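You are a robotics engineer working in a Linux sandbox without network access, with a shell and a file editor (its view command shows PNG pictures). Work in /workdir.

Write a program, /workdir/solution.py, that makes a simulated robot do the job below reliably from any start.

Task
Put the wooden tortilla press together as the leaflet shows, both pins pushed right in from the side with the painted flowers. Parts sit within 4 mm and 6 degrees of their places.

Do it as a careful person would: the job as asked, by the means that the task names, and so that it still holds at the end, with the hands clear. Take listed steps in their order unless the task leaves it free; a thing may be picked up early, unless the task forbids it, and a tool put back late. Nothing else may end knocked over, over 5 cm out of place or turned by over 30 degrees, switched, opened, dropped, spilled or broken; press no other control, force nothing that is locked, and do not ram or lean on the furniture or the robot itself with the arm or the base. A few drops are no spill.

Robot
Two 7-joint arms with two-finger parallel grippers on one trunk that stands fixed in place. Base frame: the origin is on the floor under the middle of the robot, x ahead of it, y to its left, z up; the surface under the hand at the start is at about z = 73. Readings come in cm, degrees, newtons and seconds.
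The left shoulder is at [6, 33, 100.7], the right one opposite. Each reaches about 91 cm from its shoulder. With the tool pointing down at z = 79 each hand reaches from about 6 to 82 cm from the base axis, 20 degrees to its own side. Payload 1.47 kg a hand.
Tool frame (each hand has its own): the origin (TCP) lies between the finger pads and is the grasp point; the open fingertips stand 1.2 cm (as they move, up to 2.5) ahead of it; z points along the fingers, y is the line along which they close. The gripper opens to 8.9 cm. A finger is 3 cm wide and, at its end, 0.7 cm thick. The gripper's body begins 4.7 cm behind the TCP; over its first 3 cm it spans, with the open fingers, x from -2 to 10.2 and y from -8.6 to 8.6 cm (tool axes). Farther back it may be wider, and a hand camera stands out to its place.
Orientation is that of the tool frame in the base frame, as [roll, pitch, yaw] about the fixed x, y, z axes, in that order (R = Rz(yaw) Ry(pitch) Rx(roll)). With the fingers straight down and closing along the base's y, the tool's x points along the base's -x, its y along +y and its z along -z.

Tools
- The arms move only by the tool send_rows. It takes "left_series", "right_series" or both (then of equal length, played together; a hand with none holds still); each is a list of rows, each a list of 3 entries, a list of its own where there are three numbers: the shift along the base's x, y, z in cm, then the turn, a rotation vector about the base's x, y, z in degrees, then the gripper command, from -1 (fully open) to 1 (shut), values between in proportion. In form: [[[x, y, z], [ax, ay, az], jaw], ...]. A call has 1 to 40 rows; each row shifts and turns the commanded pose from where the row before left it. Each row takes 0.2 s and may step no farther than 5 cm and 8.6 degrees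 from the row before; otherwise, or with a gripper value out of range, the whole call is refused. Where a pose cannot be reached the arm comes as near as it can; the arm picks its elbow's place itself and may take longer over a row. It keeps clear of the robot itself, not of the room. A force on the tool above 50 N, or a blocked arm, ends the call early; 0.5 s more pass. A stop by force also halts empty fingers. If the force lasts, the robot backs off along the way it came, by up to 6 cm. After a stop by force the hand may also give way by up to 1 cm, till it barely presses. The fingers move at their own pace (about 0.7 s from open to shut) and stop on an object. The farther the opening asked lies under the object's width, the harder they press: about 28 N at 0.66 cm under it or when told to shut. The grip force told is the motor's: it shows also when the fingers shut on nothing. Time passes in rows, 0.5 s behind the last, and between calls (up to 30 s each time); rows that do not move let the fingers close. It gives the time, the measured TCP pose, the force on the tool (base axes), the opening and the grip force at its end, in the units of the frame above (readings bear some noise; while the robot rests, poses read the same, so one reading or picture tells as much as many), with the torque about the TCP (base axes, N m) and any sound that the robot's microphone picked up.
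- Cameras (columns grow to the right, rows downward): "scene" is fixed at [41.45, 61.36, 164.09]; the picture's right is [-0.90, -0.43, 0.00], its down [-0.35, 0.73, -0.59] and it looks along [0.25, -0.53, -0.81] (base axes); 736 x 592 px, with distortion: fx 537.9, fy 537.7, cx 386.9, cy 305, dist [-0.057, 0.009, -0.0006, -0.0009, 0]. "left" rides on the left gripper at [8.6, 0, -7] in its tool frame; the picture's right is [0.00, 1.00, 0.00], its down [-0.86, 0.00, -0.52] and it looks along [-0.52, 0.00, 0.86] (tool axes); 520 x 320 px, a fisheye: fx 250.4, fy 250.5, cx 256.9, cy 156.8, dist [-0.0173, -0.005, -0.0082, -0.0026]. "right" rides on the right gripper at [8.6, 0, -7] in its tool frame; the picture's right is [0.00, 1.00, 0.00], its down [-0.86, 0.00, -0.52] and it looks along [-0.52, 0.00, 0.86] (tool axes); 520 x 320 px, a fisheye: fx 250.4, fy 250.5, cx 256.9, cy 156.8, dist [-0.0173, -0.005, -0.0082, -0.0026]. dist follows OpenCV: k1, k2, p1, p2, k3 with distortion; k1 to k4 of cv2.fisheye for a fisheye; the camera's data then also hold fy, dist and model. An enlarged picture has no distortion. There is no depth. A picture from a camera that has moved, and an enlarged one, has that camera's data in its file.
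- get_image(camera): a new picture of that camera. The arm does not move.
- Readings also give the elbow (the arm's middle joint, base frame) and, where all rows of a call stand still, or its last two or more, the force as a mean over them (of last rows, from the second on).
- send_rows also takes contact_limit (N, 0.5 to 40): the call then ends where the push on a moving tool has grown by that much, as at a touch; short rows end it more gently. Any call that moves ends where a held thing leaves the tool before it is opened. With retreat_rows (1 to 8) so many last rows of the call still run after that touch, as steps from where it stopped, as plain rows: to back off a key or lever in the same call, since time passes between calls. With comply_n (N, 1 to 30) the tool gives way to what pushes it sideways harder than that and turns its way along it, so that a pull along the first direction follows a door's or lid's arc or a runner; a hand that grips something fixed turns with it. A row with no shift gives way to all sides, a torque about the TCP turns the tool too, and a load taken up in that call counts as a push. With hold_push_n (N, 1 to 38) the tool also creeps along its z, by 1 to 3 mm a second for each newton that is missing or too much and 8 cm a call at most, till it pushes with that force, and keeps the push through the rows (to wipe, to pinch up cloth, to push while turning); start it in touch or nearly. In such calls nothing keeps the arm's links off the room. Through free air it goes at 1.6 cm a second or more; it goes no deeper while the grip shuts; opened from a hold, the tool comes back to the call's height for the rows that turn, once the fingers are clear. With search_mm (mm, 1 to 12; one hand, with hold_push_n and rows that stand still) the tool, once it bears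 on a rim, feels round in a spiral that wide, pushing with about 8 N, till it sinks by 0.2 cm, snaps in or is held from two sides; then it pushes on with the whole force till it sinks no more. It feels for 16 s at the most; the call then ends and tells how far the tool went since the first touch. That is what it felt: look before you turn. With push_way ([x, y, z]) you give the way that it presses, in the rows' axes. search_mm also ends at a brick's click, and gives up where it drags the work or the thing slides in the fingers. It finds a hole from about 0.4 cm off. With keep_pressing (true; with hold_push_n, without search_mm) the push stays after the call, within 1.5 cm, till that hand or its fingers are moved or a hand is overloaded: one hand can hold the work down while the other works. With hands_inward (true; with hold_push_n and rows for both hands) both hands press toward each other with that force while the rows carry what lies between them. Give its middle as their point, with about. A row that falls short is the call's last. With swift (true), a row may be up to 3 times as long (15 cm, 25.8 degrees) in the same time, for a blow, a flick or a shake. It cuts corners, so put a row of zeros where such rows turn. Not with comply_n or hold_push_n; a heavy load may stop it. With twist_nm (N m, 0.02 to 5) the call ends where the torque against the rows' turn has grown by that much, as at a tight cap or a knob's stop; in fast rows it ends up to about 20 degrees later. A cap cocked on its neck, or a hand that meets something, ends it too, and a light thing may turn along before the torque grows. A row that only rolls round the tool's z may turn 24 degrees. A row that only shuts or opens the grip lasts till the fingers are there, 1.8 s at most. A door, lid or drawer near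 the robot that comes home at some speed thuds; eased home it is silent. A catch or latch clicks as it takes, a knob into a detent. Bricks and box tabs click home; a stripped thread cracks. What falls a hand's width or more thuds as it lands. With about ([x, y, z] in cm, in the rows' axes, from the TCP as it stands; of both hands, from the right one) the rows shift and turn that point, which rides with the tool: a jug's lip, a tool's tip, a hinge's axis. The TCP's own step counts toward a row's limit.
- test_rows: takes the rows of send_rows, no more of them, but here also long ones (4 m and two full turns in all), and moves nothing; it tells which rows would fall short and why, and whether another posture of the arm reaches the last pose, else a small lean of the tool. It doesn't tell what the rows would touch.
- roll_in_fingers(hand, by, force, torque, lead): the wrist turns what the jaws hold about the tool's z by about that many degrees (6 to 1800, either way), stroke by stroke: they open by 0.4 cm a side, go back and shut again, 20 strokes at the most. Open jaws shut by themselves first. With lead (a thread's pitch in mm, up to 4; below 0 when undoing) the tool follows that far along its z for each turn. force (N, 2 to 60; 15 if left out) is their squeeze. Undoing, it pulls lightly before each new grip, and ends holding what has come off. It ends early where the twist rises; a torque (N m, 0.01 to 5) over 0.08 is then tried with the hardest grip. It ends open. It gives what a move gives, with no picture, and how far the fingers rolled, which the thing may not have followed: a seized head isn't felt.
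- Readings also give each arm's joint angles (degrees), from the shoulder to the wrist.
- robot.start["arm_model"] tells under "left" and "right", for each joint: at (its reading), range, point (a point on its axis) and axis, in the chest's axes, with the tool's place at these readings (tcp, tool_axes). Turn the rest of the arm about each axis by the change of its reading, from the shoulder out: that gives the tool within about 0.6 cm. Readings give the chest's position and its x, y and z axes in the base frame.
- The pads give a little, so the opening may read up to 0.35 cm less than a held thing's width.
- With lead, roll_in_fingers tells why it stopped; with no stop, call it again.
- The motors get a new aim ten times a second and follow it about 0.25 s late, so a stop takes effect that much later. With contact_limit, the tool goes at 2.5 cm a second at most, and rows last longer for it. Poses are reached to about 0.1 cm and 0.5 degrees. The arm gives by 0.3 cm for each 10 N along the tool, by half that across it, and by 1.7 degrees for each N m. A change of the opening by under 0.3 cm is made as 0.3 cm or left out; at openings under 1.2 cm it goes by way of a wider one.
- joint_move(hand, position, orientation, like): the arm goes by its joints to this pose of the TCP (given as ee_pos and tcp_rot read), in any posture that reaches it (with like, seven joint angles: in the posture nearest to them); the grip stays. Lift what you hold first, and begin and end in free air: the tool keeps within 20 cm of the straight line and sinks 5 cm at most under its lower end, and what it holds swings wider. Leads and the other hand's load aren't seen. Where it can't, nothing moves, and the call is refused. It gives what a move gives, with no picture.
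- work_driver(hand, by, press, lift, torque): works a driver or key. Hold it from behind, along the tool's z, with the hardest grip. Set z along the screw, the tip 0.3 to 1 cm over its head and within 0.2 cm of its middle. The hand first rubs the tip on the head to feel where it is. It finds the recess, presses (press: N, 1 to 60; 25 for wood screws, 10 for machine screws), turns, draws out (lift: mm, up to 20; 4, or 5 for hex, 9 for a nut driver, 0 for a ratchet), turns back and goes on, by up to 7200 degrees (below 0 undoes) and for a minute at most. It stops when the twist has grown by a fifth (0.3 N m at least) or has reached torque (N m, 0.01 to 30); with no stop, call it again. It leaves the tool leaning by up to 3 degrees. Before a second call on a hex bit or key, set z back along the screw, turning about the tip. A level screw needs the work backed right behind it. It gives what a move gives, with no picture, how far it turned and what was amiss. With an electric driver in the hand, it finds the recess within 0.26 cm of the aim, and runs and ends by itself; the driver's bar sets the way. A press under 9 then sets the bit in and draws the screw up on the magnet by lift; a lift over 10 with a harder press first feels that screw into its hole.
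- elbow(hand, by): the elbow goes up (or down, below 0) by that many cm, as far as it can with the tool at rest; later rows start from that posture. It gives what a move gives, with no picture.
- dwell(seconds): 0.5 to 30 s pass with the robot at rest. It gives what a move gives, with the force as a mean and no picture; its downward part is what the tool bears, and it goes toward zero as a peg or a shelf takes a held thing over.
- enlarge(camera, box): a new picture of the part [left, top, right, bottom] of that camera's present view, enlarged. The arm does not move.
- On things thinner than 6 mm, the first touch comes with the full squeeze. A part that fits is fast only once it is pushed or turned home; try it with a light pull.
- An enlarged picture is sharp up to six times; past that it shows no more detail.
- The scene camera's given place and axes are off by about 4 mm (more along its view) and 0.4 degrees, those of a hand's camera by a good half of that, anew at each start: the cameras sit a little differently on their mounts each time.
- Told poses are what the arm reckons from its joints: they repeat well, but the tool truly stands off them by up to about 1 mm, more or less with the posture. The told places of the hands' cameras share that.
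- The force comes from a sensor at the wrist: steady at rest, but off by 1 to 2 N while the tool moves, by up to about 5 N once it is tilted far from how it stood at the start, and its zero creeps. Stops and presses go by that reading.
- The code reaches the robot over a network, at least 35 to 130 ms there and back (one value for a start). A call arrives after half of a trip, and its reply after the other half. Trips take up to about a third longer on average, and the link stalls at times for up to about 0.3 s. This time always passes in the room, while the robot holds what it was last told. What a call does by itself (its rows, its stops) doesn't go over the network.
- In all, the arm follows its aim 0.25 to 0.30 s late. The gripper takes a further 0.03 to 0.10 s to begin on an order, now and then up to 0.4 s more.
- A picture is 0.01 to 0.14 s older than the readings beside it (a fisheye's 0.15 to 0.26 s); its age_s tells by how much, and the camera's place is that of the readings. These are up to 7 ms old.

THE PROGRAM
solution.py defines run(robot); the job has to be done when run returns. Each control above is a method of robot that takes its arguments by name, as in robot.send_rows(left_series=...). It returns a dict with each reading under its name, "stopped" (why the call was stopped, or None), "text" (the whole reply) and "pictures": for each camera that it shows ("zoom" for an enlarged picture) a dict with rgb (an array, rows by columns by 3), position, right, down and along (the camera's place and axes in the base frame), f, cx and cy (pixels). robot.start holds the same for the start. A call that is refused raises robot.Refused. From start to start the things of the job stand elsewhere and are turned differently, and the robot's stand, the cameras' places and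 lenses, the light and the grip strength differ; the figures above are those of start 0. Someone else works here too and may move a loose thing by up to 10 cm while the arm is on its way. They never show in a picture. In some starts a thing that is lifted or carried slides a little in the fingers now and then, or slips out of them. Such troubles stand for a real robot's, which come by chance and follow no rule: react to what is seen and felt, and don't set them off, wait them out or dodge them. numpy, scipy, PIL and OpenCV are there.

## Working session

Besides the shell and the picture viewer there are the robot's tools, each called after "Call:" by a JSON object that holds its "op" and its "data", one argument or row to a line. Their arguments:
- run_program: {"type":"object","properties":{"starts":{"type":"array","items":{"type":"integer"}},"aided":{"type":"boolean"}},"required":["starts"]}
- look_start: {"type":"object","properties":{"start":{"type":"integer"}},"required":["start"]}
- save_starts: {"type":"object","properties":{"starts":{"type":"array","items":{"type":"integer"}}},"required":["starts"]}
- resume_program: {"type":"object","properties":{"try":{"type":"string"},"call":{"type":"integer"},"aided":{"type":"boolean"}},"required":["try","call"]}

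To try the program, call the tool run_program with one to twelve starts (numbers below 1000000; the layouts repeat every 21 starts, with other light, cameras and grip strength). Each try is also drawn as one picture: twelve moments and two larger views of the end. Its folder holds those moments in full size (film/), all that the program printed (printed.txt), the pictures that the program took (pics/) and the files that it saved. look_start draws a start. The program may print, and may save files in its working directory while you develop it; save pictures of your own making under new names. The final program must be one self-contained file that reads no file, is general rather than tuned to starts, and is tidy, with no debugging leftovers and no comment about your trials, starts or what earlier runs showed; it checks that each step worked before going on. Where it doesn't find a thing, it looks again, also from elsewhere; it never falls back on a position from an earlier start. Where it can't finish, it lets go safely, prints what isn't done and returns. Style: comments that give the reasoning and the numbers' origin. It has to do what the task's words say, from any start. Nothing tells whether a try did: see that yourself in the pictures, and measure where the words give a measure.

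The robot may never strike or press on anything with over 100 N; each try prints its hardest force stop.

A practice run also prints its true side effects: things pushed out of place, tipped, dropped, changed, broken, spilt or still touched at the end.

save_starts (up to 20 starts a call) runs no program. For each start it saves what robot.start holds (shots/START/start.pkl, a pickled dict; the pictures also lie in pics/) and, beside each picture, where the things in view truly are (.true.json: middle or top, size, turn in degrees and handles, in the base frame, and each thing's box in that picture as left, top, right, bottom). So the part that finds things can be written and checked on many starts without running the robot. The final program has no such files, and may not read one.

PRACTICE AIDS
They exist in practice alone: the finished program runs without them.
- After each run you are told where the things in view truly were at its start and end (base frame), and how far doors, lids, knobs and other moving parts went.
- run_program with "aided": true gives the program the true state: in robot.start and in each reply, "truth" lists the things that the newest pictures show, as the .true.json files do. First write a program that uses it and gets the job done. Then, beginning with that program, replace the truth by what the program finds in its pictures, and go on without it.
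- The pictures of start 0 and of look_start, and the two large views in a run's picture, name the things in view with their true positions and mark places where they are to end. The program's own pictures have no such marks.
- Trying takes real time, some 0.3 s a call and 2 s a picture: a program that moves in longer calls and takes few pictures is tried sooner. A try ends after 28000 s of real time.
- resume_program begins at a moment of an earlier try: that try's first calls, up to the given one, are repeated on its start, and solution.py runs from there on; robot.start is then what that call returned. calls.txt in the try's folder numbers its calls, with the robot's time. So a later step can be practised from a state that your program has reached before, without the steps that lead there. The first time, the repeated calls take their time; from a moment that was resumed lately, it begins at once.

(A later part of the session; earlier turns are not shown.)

```bash
cd /workdir; python3 dev/sumry.py runs/024_start8 | cut -c1-170; grep -n "" runs/024_start8/log.txt | grep -v "mounts\|meas d" | awk '/near tall post/{f=1} f' | head -48 | cut -c1-220
```

```text
##### runs/024_start8
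== survey 1  | m0 sup 1.00 b1.00 F0 c0  
far short p sh r  2.1 w3.0 f 20 | m0 sup 1.00 b1.00 F3 c0  
== DELIBERAT | m0 sup 1.00 b1.00 F1 c0   !! Trying again: the short post has slipped out.
== survey 2  | m0 sup 1.00 b1.00 F0 c0  
far short p sh l  1.6 w3.0 f 20 | m5 sup 0.87 b0.56 F4 c0   off0.03/0.4
near short  sh r 14.3 w4.0 s 30 | m0 sup 1.00 b1.00 F3 c1  
near short  sh r  7.3 w3.0 s 40 | m0 sup 1.00 b1.00 F1 c0   !! Trying again: a part has been moved.
== survey 3  | m0 sup 1.00 b1.00 F0 c0  
near short  sh r  7.3 w3.0 s 40 | m0 sup 1.00 b1.00 F1 c1  
near short  sh l  0.3 w1.8 f 10 | m5 sup 0.91 b0.54 F4 c0   off0.03/0.4
plate       pl l  0.2 w3.0 f  0 | m3 sup 0.59 b0.40 F6 c0   off0.05/0.3
plate's pin pi r  1.3 w2.3 f  0 | m0 sup 1.00 b1.00 F2 c0  
== DELIBERAT | m0 sup 1.00 b1.00 F1 c0   !! Trying again: the pin has slipped out.
== survey 4  | m0 sup 1.00 b1.00 F0 c0  
plate's pin pi r  1.7 w2.3 f  0 | m4 sup 0.72 b0.52 F4 c0   off0.08/11.9
far tall po ta r  1.8 w1.8 f 20 | m5 sup 0.87 b0.62 F5 c0   off0.05/0.4
near tall p ta r 11.1 w3.0 s  0 | m0 sup 1.00 b1.00 F1 c1  
near tall p ta l  7.3 w3.0 s 40 | m0 sup 1.00 b1.00 F1 c0   !! Trying again: the fingers didn't get hold of the tall post.
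== survey 5  | m0 sup 1.00 b1.00 F1 c0  
== survey 6  | m0 sup 1.00 b1.00 F1 c0  
== survey 7  | m0 sup 1.00 b1.00 F1 c0  
== survey 8  | m0 sup 1.00 b1.00 F1 c0  
== survey 9  | m0 sup 1.00 b1.00 F0 c0   !! Not done: near tall post, lever, lever's pin.
329:== near tall post: tall post right cost 11.1 w3.0 from [ 66.91 -31.05  74.81] to [36.4   2.76 73.92] stopover tilt 0
330:   #469 t743 send_rows r n40 {} at [ 70.16 -31.55  91.31] F [-0.6  0.3 -0.5] M [-0.01 -0.06 -0.02] w 3.17 J [   6   37   -6   74    4   69 -159]  
331:   #470 t744 send_rows r n6 {} at [ 70.18 -32.09  83.75] F [-0.4 -0.1 -0.3] M [ 0.02 -0.04 -0.02] w 3.17 J [   4   41   -4   80    3   59 -165]  
332:   #471 t745 send_rows r n1 {} at [ 70.18 -32.09  83.75] F [-0.5  0.  -0.3] M [ 0.01 -0.05 -0.01] w 4.32 J [   4   41   -4   80    3   59 -165]  
333:  confirm d056_conf.jpg ta:0.96/26 le:0.95/55
334:  close [ 66.84 -31.14  74.81] up [ 0.  1. -0.] sup 0.95 moved [ 0.11  0.    0.03  0.   -0.14  0.  ] err [ 0.11 -0.1   0.01]
335:   #474 t747 send_rows r n2 {} at [ 70.23 -32.1   82.69] F [-0.6  0.1 -0.4] M [ 0.   -0.08 -0.01] w 4.35 J [   4   42   -4   80    3   58 -165]  
336:   #475 t750 send_rows r n5 {'contact_limit': 6.0} at [ 70.23 -32.05  76.76] F [-0.4  0.1 -0.3] M [ 0.01 -0.04 -0.01] w 4.35 J [   4   47   -5   82    4   52 -166]  
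337:   #476 t751 send_rows r n1 {} at [ 70.23 -32.06  76.78] F [-0.6  0.  -0.4] M [ 0.01 -0.09 -0.01] w 3.01 J [   4   47   -5   81    4   52 -166]  
338:   #477 t752 send_rows r n4 {} at [ 70.28 -32.12  80.72] F [-0.5  0.1 -1. ] M [ 0.   -0.05 -0.01] w 3.01 J [   4   44   -5   81    4   56 -165]  
339:  load d057_load.jpg sup 0.96/36 [ 0.02 -0.04  0.03 -0.06  0.14 -0.15] err [ 0.05 -0.05  0.07]
340:  picked slip [ 0.02 -0.04  0.03 -0.06  0.14 -0.15]
341:   #481 t757 send_rows r n20 {} at [34.61 -0.31 79.32] F [-0.6  0.1 -0.6] M [ 0.   -0.08 -0.01] w 3.01 J [ 51  11  -2 136   1  33 -12]  
342:  load d058_load.jpg sup 0.98/37 [ 0.19 -0.01  0.02  0.05  0.08 -0.17] err [-0.01  0.05  0.08]
343:   #484 t758 send_rows r n2 {} at [34.6  -0.49 78.36] F [-0.5  0.  -0.6] M [ 0.02 -0.06 -0.01] w 3.01 J [ 51  12  -2 136   1  32 -12]  
344:   #485 t761 send_rows r n20 {'contact_limit': 4} at [34.68 -0.48 75.89] F [-0.5  0.1  0. ] M [ 0.05 -0.09 -0.01] w 3.01 J [ 50  16  -2 137   2  27 -13] STOP stopped in row 13 (right hand): the force on the tool chan
345:   #486 t762 send_rows r n1 {} at [34.68 -0.48 75.88] F [-0.6  0.  -0.3] M [ 0.01 -0.07 -0.02] w 4.29 J [ 50  16  -2 137   2  27 -13]  
346:   #487 t764 send_rows r n6 {} at [34.69 -0.48 82.95] F [-0.6  0.  -0.7] M [ 0.01 -0.06 -0.02] w 4.29 J [ 50   6  -1 135   1  39 -12]  
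347:== near tall post: tall post left cost 7.3 w3.0 from [36.4   2.76 73.91] to [51.2  -8.22 82.53] stopover tilt 40
348:   #489 t774 send_rows r n40 {} at [ 31.06 -48.02 102.88] F [-0.3  0.1 -0.4] M [ 0.04 -0.04 -0.05] w 4.29 J [ -9 -41 -41 142  16  78  78]  
349:   #490 t775 send_rows r n2 {} at [ 31.06 -47.98 102.88] F [-0.4  0.1 -0.3] M [ 0.04 -0.04 -0.05] w 4.29 J [ -9 -41 -41 142  16  77  78]  
350:   #491 t776 elbow r n0 {'hand': 'right', 'by': 25} at [ 31.08 -47.93 102.89] F [-0.2 -0.1 -0.3] M [ 0.06 -0.03 -0.02] w 4.29 J [-50 -29  -9 140  34  88  60]  right hand out of reach, approached as far as the arm can
351:   #492 t778 send_rows r n1 {} at [ 31.07 -47.94 102.89] F [-0.4  0.  -0.2] M [ 0.04 -0.05 -0.05] w 8.88 J [-50 -29  -9 140  34  88  60]  
352:   #494 t787 send_rows l n40 {} at [ 36.81   7.36 103.02] F [ 0.9  0.5 -0.3] M [-0.09  0.13 -0.06] w 4.29 J [-65  75 115 129 -34  72 -35]  
353:   #495 t789 send_rows l n11 {} at [37.23  4.24 83.12] F [1.1 0.4 0. ] M [-0.05  0.13 -0.07] w 4.24 J [-59  83  86 135 -56  56 -56]  
354:   #496 t792 elbow l n0 {'hand': 'left', 'by': 25} at [37.3   4.32 83.14] F [ 1.1  0.3 -0.1] M [-0.05  0.14 -0.07] w 4.29 J [ -33   17   60  137   39   44 -124]  
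355:  confirm d059_conf.jpg ta:0.98/43 le:0.95/70
356:  close [36.35  2.71 73.91] up [-0.  1.  0.] sup 0.97 moved [ 0.02 -0.   -0.07  0.   -0.33 -0.  ] err [-0.11  0.08  0.01]
357:   #499 t793 send_rows l n2 {} at [37.19  4.27 82.1 ] F [1.  0.3 0. ] M [-0.05  0.12 -0.06] w 4.24 J [ -31   19   58  137   37   42 -123]  
358:   #500 t796 send_rows l n5 {'contact_limit': 6.0} at [37.29  4.34 76.2 ] F [1.1 0.5 0.2] M [-0.05  0.12 -0.06] w 4.24 J [ -25   31   52  137   32   32 -125]  
359:   #501 t797 send_rows l n1 {} at [37.28  4.35 76.2 ] F [0.9 0.5 0.2] M [-0.06  0.11 -0.04] w 0.0 J [ -25   31   52  137   32   32 -125]  
360:   #502 t798 send_rows l n1 {} at [37.28  4.35 76.2 ] F [1.  0.3 0.1] M [-0.04  0.12 -0.06] w 4.32 J [ -25   31   52  137   32   32 -125]  
361:   #503 t800 send_rows l n6 {} at [37.35  4.39 83.16] F [ 0.8  0.3 -0.1] M [-0.06  0.12 -0.06] w 4.32 J [ -33   17   60  137   38   44 -124]  
362:!! Trying again: the fingers didn't get hold of the tall post.
363:   #505 t809 send_rows l n40 {} at [ 32.18  39.75 103.01] F [ 0.4  0.6 -0.1] M [-0.09  0.04 -0.04] w 4.32 J [-85 -44  28 142  47 105  11]  
364:   #506 t812 send_rows l n11 {} at [ 31.02  48.   103.02] F [-0.1  0.7 -0.1] M [-0.09 -0.01 -0.03] w 4.32 J [-101  -34   31  137   46  104   45]  
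365:   #507 t813 elbow l n0 {'hand': 'left', 'by': 25} at [ 31.03  48.02 103.05] F [0.2 0.8 0.2] M [-0.09  0.03 -0.05] w 4.32 J [-94 -32  26 137  45 101  47]  left hand out of reach, approached as far as the arm can: row
366:   #508 t814 send_rows l n1 {} at [ 31.03  48.02 103.05] F [0.1 0.9 0.1] M [-0.1   0.02 -0.05] w 8.88 J [-95 -32  26 137  45 101  47]  
367:   #510 t822 send_rows l n40 {} at [ 38.92  26.55 103.09] F [-0.1  0.9 -0.3] M [-0.15 -0.02 -0.01] w 8.88 J [ -32  -39   30  136   25   76 -121]  
368:   #511 t825 send_rows l n11 {} at [ 40.4   22.13 101.9 ] F [-0.2  0.7  0.1] M [-0.11 -0.03  0.02] w 8.88 J [ -23  -28   34  130   16   74 -154]  
369:   #512 t826 elbow l n0 {'hand': 'left', 'by': 25} at [ 40.39  22.14 101.9 ] F [-0.2  0.5 -0.1] M [-0.09 -0.03  0.  ] w 8.88 J [ -13  -26   26  130   11   73 -149]  left hand out of reach, approached as far as the ar
370:   #515 t829 send_rows l n9 {} at [55.6  14.14 98.86] F [-0.3  0.7 -0.2] M [-0.11 -0.04  0.01] w 8.88 J [ -10   13   34  100   -7   70 -126]  
371:   #518 t832 send_rows l n12 {} at [69.47 35.24 99.88] F [-0.3  0.6 -0.1] M [-0.11 -0.04  0.  ] w 8.88 J [ -17   36   24   64  -14   82 -142]  
372:   #521 t835 send_rows l n13 {} at [68.57 11.07 98.94] F [-0.2  0.6 -0.1] M [-0.09 -0.04  0.01] w 8.88 J [ 12  44  16  50 -11  87 -63]  
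373:   #524 t842 send_rows l n29 {} at [69.62 42.07 99.92] F [-0.2  0.7 -0.3] M [-0.12 -0.04  0.01] w 8.88 J [  0  38 -15  60   9  84  71]  
374:   #527 t846 send_rows l n16 {} at [ 30.95  47.89 102.98] F [ 0.2  0.9 -0.1] M [-0.12  0.02 -0.07] w 8.88 J [-19 -36 -34 141  22  80  73]  
375:   #528 t847 elbow l n0 {'hand': 'left', 'by': 25} at [ 30.96  47.97 103.  ] F [ 0.   0.8 -0.1] M [-0.1   0.   -0.04] w 8.88 J [-40 -30 -17 140  31  86  64]  left hand out of reach, approached as far as the arm can: 
376:   #530 t855 send_rows r n40 {} at [ 38.85 -26.17 102.93] F [-0.5 -0.1 -0.3] M [ 0.03 -0.06 -0.02] w 8.88 J [  12  -33   -3  138    4   70 -100]  
```

```bash
cd /workdir && wc -l dev/src/*.py && ls runs | tail -20
```

```text
   221 dev/src/10_geom.py
   118 dev/src/20_models.py
   272 dev/src/30_vision.py
   215 dev/src/40_robot.py
   185 dev/src/45_parts.py
   170 dev/src/50_find.py
   282 dev/src/60_bench.py
   203 dev/src/65_plan.py
   355 dev/src/70_job.py
  2021 total
020_start6
020_start7
020_start9
021_start11
021_start19
021_start7
022_start0
022_start2
022_start4
022_start6
023_start13
023_start17
023_start3
023_start9
024_start1
024_start10
024_start12
024_start16
024_start5
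024_start8
```

```bash
cd /workdir && cat dev/src/10_geom.py dev/src/20_models.py
```

```text
import copy
import functools
import itertools

import cv2
import numpy as np
from scipy.ndimage import uniform_filter
from scipy.spatial import ConvexHull
from scipy.spatial.transform import Rotation

# --------------------------------------------------------------------------
# Poses: 4 x 4 matrices, cm and degrees
# --------------------------------------------------------------------------

X, Y, Z = np.eye(3)
SAME = np.eye(4)


def pose(at=(0, 0, 0), turn=(0, 0, 0)):
    """A pose from a position and a rotation vector or matrix."""
    T = SAME.copy()
    turn = np.asarray(turn, float)
    T[:3, :3] = turn if turn.ndim == 2 else cv2.Rodrigues(np.radians(turn))[0]
    T[:3, 3] = at
    return T


def turned(axis, angle):
    return pose(turn=np.asarray(axis) * angle)


def shifted(T, by):
    return pose(by) @ T


def inv(T):
    return pose(-T[:3, :3].T @ T[:3, 3], T[:3, :3].T)


def apply(T, points):
    return np.asarray(points) @ T[:3, :3].T + T[:3, 3]


def rotvec(T):
    return Rotation.from_matrix(T[:3, :3]).as_rotvec(degrees=True)


def unit(v):
    v = np.asarray(v, float)
    return v / np.maximum(np.linalg.norm(v, axis=-1, keepdims=True), 1e-9)


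def heading(v):
    return np.degrees(np.arctan2(v[1], v[0]))


def wrap(angle):
    return (angle + 180) % 360 - 180


def angle_between(a, b):
    return np.degrees(np.arccos(np.clip(unit(a) @ unit(b), -1, 1)))


def gap(A, B, point=(0, 0, 0)):
    """How far two poses of one thing differ: (cm at its point, degrees)."""
    return np.linalg.norm(apply(A, point) - apply(B, point)), np.linalg.norm(rotvec(inv(A) @ B))


# --------------------------------------------------------------------------
# Shapes: convex pieces (what hides and what collides) and edges (what is seen)
# --------------------------------------------------------------------------

class Shape:
    """Each edge is kept with the normals of its two faces; from these a view
    tells whether it is an outline, a visible crease, or not to be seen."""

    def __init__(self, material=None):
        self.material, self.pieces, self.hulls, self.lines = material, [], [], []

    def solid(self, points):
        hull = ConvexHull(points)
        middle = (hull.min_bound + hull.max_bound) / 2
        self.pieces.append((np.unique(hull.equations.round(5), axis=0), middle,
                            np.linalg.norm(hull.points - middle, axis=1).max()))
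        self.hulls.append(hull)
        return self

    def prism(self, profile, y0, y1, frame=SAME, seen=True):
        """A convex (x, z) profile, listed anticlockwise, drawn out along y."""
        a = np.array([[x, y0, z] for x, z in profile], float)
        b = a + [0, y1 - y0, 0]
        side = unit(np.cross(Y, np.roll(a, -1, 0) - a))
        for i in range(len(a) * seen):
            for p, q, m, n in ((a[i - 1], a[i], side[i - 1], -Y), (b[i - 1], b[i], side[i - 1], Y),
                               (a[i], b[i], side[i - 1], side[i])):
                self.line(p, q, m, n, frame)
        return self.solid(apply(frame, np.vstack([a, b])))

    def box(self, xs, ys, zs, frame=SAME, seen=True):
        return self.prism(rounded(xs, zs), *ys, frame, seen)

    def lathe(self, profile, frame=SAME, sides=32):
        """A (y, radius) profile turned about y."""
        angles = np.arange(sides) * 2 * np.pi / sides
        spokes = np.c_[np.cos(angles), 0 * angles, np.sin(angles)]
        rings = [y * Y + r * spokes for y, r in profile]
        faces = [np.tile(-Y, (sides, 1))]
        for a, b in zip(rings, rings[1:]):
            faces.append(unit(np.cross(b - a, np.roll(a + b, -1, 0) - a - b)))
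        faces.append(np.tile(Y, (sides, 1)))
        for k, ring in enumerate(rings):
            for i in range(sides):
                self.line(ring[i - 1], ring[i], faces[k][i - 1], faces[k + 1][i - 1], frame)
                if k:
                    self.line(rings[k - 1][i], ring[i], faces[k][i - 1], faces[k][i], frame)
        return self.solid(apply(frame, np.vstack([ring[::4] for ring in rings])))

    def rim(self, points, normal):
        """The rim of a hole in a face; it shows as long as the face does."""
        for p, q in zip(points, np.roll(points, -1, 0)):
            self.line(p, q, normal, 0 * normal)
        return self

    def bore(self, radius, half_length):
        """The rims of a hole along y through the origin."""
        angles = np.arange(20) * np.pi / 10
        for side in (-1, 1):
            self.rim(np.c_[radius * np.cos(angles), 0 * angles + side * half_length,
                           radius * np.sin(angles)], side * Y)
        return self

    def line(self, p, q, m, n, frame=SAME):
        self.lines.append([apply(frame, p), apply(frame, q), frame[:3, :3] @ m, frame[:3, :3] @ n])

    def done(self, spacing=0.25, shaded=False):
        """Spreads sample points along the edges. Each has a slack: by how much (cm) it
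        may seem out of place. A shadow widens the foot of a broad, dark thing."""
        self.corners = np.vstack([hull.points for hull in self.hulls])
        self.middle = (self.corners.min(0) + self.corners.max(0)) / 2
        self.radius = np.linalg.norm(self.corners - self.middle, axis=1).max()
        lines = np.array(self.lines).reshape(-1, 4, 3)
        length = np.linalg.norm(lines[:, 1] - lines[:, 0], axis=1)
        count = np.ceil(length / spacing).astype(int)
        index = np.repeat(np.arange(len(lines)), count)
        share = np.concatenate([(np.arange(n) + 0.5) / n for n in count] + [[]])
        p, q, self.face_a, self.face_b = lines[index].transpose(1, 0, 2)
        self.points = p + (q - p) * share[:, None]
        self.tangent = unit(q - p)
        self.step = (length / np.maximum(count, 1))[index]
        self.materials = np.full(len(self.points), self.material)
        self.slack = np.where(shaded * (self.points[:, 2] < self.corners[:, 2].min() + 0.01), 0.2, 0.02)
        return self

    def skin(self):
        """Points on the pieces' faces, about 0.6 cm apart, for collision checks."""
        points = []
        for hull in self.hulls:
            for a, b, c in hull.points[hull.simplices]:
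                n = int(max(np.linalg.norm([a - b, b - c, c - a], axis=1)) / 0.4) + 1
                i, j = np.triu_indices(n + 1)
                points.append(a + np.outer(i / n, b - a) + np.outer(1 - j / n, c - a))
        points = np.vstack([self.corners] + points)
        return points[np.unique(np.round(points / 0.6), axis=0, return_index=True)[1]]

    def template(self):
        """Points inside the shape, and points just round it."""
        points = np.random.default_rng(0).uniform(self.corners.min(0) - 1.5, self.corners.max(0) + 1.5, (6000, 3))
        distance = self.distances(points)
        return points[distance < -0.3][:150], points[(distance > 0.5) & (distance < 1.4)][:200]

    def hides(self, eye, points, margin=0.0):
        """Which sight lines from the eye to the points run through the shape."""
        hidden = np.zeros(len(points), bool)
        sight = points - eye
        far = np.maximum(np.einsum("ij,ij->i", sight, sight), 1e-9)

        def passing(middle, radius):
            toward = sight @ (middle - eye)
            along = (toward / far).clip(0, 1)
            miss = along * (along * far - 2 * toward) + (middle - eye) @ (middle - eye)
            return (miss < (radius + 2 * abs(margin)) ** 2).nonzero()[0]

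        for planes, middle, radius in self.pieces if len(passing(self.middle, self.radius)) else ():
            near = passing(middle, radius)
            if len(near):
                height = planes[:, :3] @ eye + planes[:, 3] - margin
                rate = planes[:, :3] @ sight[near].T
                rate[np.abs(rate) < 1e-9] = 1e-9
                cut = -height[:, None] / rate
                hidden[near] |= np.where(rate < 0, cut, 0).max(0, initial=0) < np.where(rate > 0, cut, 1).min(0, initial=1)
        return hidden

    def distances(self, points, enough=3.0):
        """The points' distances from the shape (below 0 inside), never overstated."""
        least = np.full(len(points), float(enough))
        for planes, middle, radius in self.pieces:
            near = (np.einsum("ij,ij->i", points - middle, points - middle) < (radius + enough) ** 2).nonzero()[0]
            least[near] = np.minimum(least[near], (planes[:, :3] @ points[near].T + planes[:, 3:]).max(0))
        return least


def rounded(xs, zs, radii=(0, 0, 0, 0)):
    """A rectangle's profile; the corners' radii run anticlockwise from low x, low z."""
    profile = []
    for k, (i, j) in enumerate(((0, 0), (1, 0), (1, 1), (0, 1))):
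        r = radii[k]
        x, z = xs[i] + r * (1 - 2 * i), zs[j] + r * (1 - 2 * j)
        for a in np.radians(180 + 90 * k + np.linspace(0, 90, 6 if r else 1)):
            profile.append((x + r * np.cos(a), z + r * np.sin(a)))
    return profile


def clearances(shape, T, bodies):
    """The shape's distance from each of the bodies, as far as it's under 2.5 cm."""
    middle = apply(T, shape.middle)
    return [body.distances(apply(inv(U) @ T, shape.skin), 2.5).min()
            if body.distances(apply(inv(U), [middle]), shape.radius + 3)[0] < shape.radius + 2.5 else 2.5
            for body, U in bodies]


# --------------------------------------------------------------------------
# The kit. Press frame: origin in the middle of the base's top, x from the
# short posts to the tall ones, y away from the flowers (the way the pins go
# in), z up. A part's origin is the middle of its hole, a pin's is under its
# head, so that in the finished press all frames are parallel. The sizes are
# the product's own, measured in close-up pictures.
# --------------------------------------------------------------------------

PALE, DARK, RED, MIRROR, STEEL, WHITE, BLACK = range(7)
HINGE_X, POST_Y = 11.3, 2.5          # the mortises' middles
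MORTISE_DEPTH = 2.5
PLATE_HINGE_Z, LEVER_HINGE_Z = 3.4, 6.1
POST_FACE_Y = POST_Y + 0.9           # a pin's head ends against this face
POST_TOP = 1.6                       # above the hole
SHAFT_LENGTH = 7.82
BOARD_Z, TABLE_Z = -3.4, -4.3


def make_post(length):
    # The edges are eased, so that the post looks 0.2 mm smaller on each side
    # than its 3 x 1.8 cm, and the last 2.2 mm of the foot are chamfered.
    foot = POST_TOP - length
    post = Shape(PALE).prism(rounded((-1.478, 1.478), (foot + 0.22, POST_TOP), (0, 0, 0.66, 0.66)),
                             -0.88, 0.88)
    post.box((-1.3, 1.3), (-0.7, 0.7), (foot, foot + 0.3), seen=False)
    return post.bore(0.54, 0.88).done()


def make_base():
    base = Shape(DARK).box((-14.5, 14.5), (-8.6, 8.6), (BOARD_Z, 0))
    rim = np.array([[-1, -1, 0], [1, -1, 0], [1, 1, 0], [-1, 1, 0]]) * [1.543, 0.962, 0]
    for x in (-HINGE_X, HINGE_X):
        for y in (-POST_Y, POST_Y):
            base.rim(rim + [x, y, 0], Z)
    return base.done(shaded=True)


def make_fittings():
    """The cleats and the pins' rests on the board."""
    fittings = Shape(PALE)
    for x in (20.15, 26.25):
        for y in (0.7, 3.3, 8.2, 10.8):
            fittings.box((x - 1.25, x + 1.25), (y - 0.3, y + 0.3), (BOARD_Z, BOARD_Z + 0.8), seen=False)
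    for x in (20.1, 27.1):
        for y in (-13.3, -8.5):
            fittings.box((x - 1.2, x + 1.2), (y - 0.42, y + 0.42), (BOARD_Z, BOARD_Z + 1.7), seen=False)
    return fittings.done()


BASE = make_base()
FITTINGS = make_fittings()
BOARD = Shape(WHITE).box((-37, 37), (-20, 16), (TABLE_Z, BOARD_Z)).done()
TABLE = Shape().box((-60, 60), (-45, 37), (TABLE_Z - 4, TABLE_Z), seen=False).done()
LEAFLET = Shape().box((-21.2, 21.2), (0, 12), (0, 29.9), seen=False).done()      # with its stand
LEAFLET_PLACE = pose((0, 17.3, TABLE_Z), -X * 25)
SHORT_POST, TALL_POST = make_post(7.5), make_post(10.2)
PLATE = (Shape(DARK).box((3.12, 19.42), (-8.16, 8.16), (-3.4, -1.4))
         .prism(rounded((-1.5, 19.2), (-1.4, 1.4), (0.7, 0, 0.7, 0.7)), -1.487, 1.487)
         .bore(0.56, 1.487).done(shaded=True))
LEVER = (Shape(PALE).prism(rounded((-18.3, 1.39), (-1.29, 1.29), (0, 0.7, 0.7, 0)), -1.49, 1.49)
         .lathe([(18.3, 1.23), (19.6, 0.96), (22.3, 1.12), (25.8, 1.24), (27.7, 1.2), (28.25, 0.98)],
                turned(Z, 90))
         .bore(0.56, 1.49).done())
HEAD_PROFILE = [(-2.0, 0.9), (-1.92, 1.06), (-1.73, 1.165), (-0.75, 1.165), (-0.15, 1.12), (0, 0.95)]
PIN_HEAD = Shape(RED).lathe(HEAD_PROFILE).done()
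PIN = (Shape(RED).lathe(HEAD_PROFILE)
       .lathe([(0, 0.5), (SHAFT_LENGTH - 0.52, 0.5), (SHAFT_LENGTH, 0.17)]).done())
# The shaft's sides mirror the room; its tip, as the hand sees it, is plain grey.
PIN.materials[PIN.points[:, 1] > 0.01] = MIRROR
PIN.materials[PIN.points[:, 1] > SHAFT_LENGTH - 0.53] = STEEL


# --------------------------------------------------------------------------
# The hand, in its tool frame
# --------------------------------------------------------------------------

FULL_OPENING = 8.89


def fingertip(opening):
    """How far the tips stand ahead of the TCP. Each finger swings on a 5.5 cm
    link, which takes it from 1.2 cm when open to 2.5 cm when nearly shut."""
    return np.sqrt(5.5 ** 2 - (opening / 2 - 0.9) ** 2) - 3.0


def pad_edges(opening):
    """The two edges of each pad that the hand's own camera sees against the room.
    The pad lies 1 mm inside the finger's sides and 2.6 mm inside its tip."""
    pads, end = Shape(BLACK), fingertip(opening) - 0.26
    for side in (-1, 1):
        y = side * opening / 2
        pads.line((-1.2, y, end), (1.3, y, end), -side * Y, Z)
        pads.line((-1.4, y, end - 0.2), (-1.4, y, end - 3), -side * Y, -X)
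    return pads.box((-1.4, 1.4), (-0.1, 0.1), (end - 3.4, end), seen=False).done()


@functools.lru_cache(maxsize=None)
def hand_shape(opening, with_camera=True):
    hand, tip, pad = Shape(), fingertip(opening), opening / 2

    def both_sides(*slices):
        for side in (-1, 1):
            hand.solid([(x * half_width, side * y, z) for half_width, y, z in slices for x in (-1, 1)])

    both_sides((1.5, pad, tip), (1.5, pad + 0.7, tip), (1.5, pad, tip - 4), (1.5, pad + 0.7, tip - 4))
    both_sides((0.9, pad + 0.3, tip - 1.1), (0.9, pad + 1.35, tip - 1.1), (1.0, pad + 0.3, tip - 5.3),
               (1.0, pad + 1.6, tip - 3.9))
    both_sides((1.6, pad + 0.3, tip - 4.1), (1.6, pad + 1.8, tip - 3.9), (1.6, pad + 3.6, tip - 5.5),
               (1.6, pad + 4.1, tip - 6.6), (1.6, 4.6, -9.5), (1.6, 1.3, -7.5))
    hand.solid([(x * half_width, y * half_span, z) for x in (-1, 1) for y in (-1, 1)
                for half_width, half_span, z in ((2, 3.2, -4.7), (2.4, 5.0, -8), (3.8, 4.6, -11), (3.8, 3.8, -15))])
    if with_camera:
        hand.box((6.8, 10.8), (-1.9, 1.9), (-9.8, -5.2), seen=False)     # the camera,
        hand.box((2.0, 8.0), (-1.0, 1.0), (-10.5, -7.6), seen=False)     # its bracket
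        hand.box((-4.6, 4.6), (-4.6, 4.6), (-30, -15), seen=False)       # and the wrist
    return hand.done()
```

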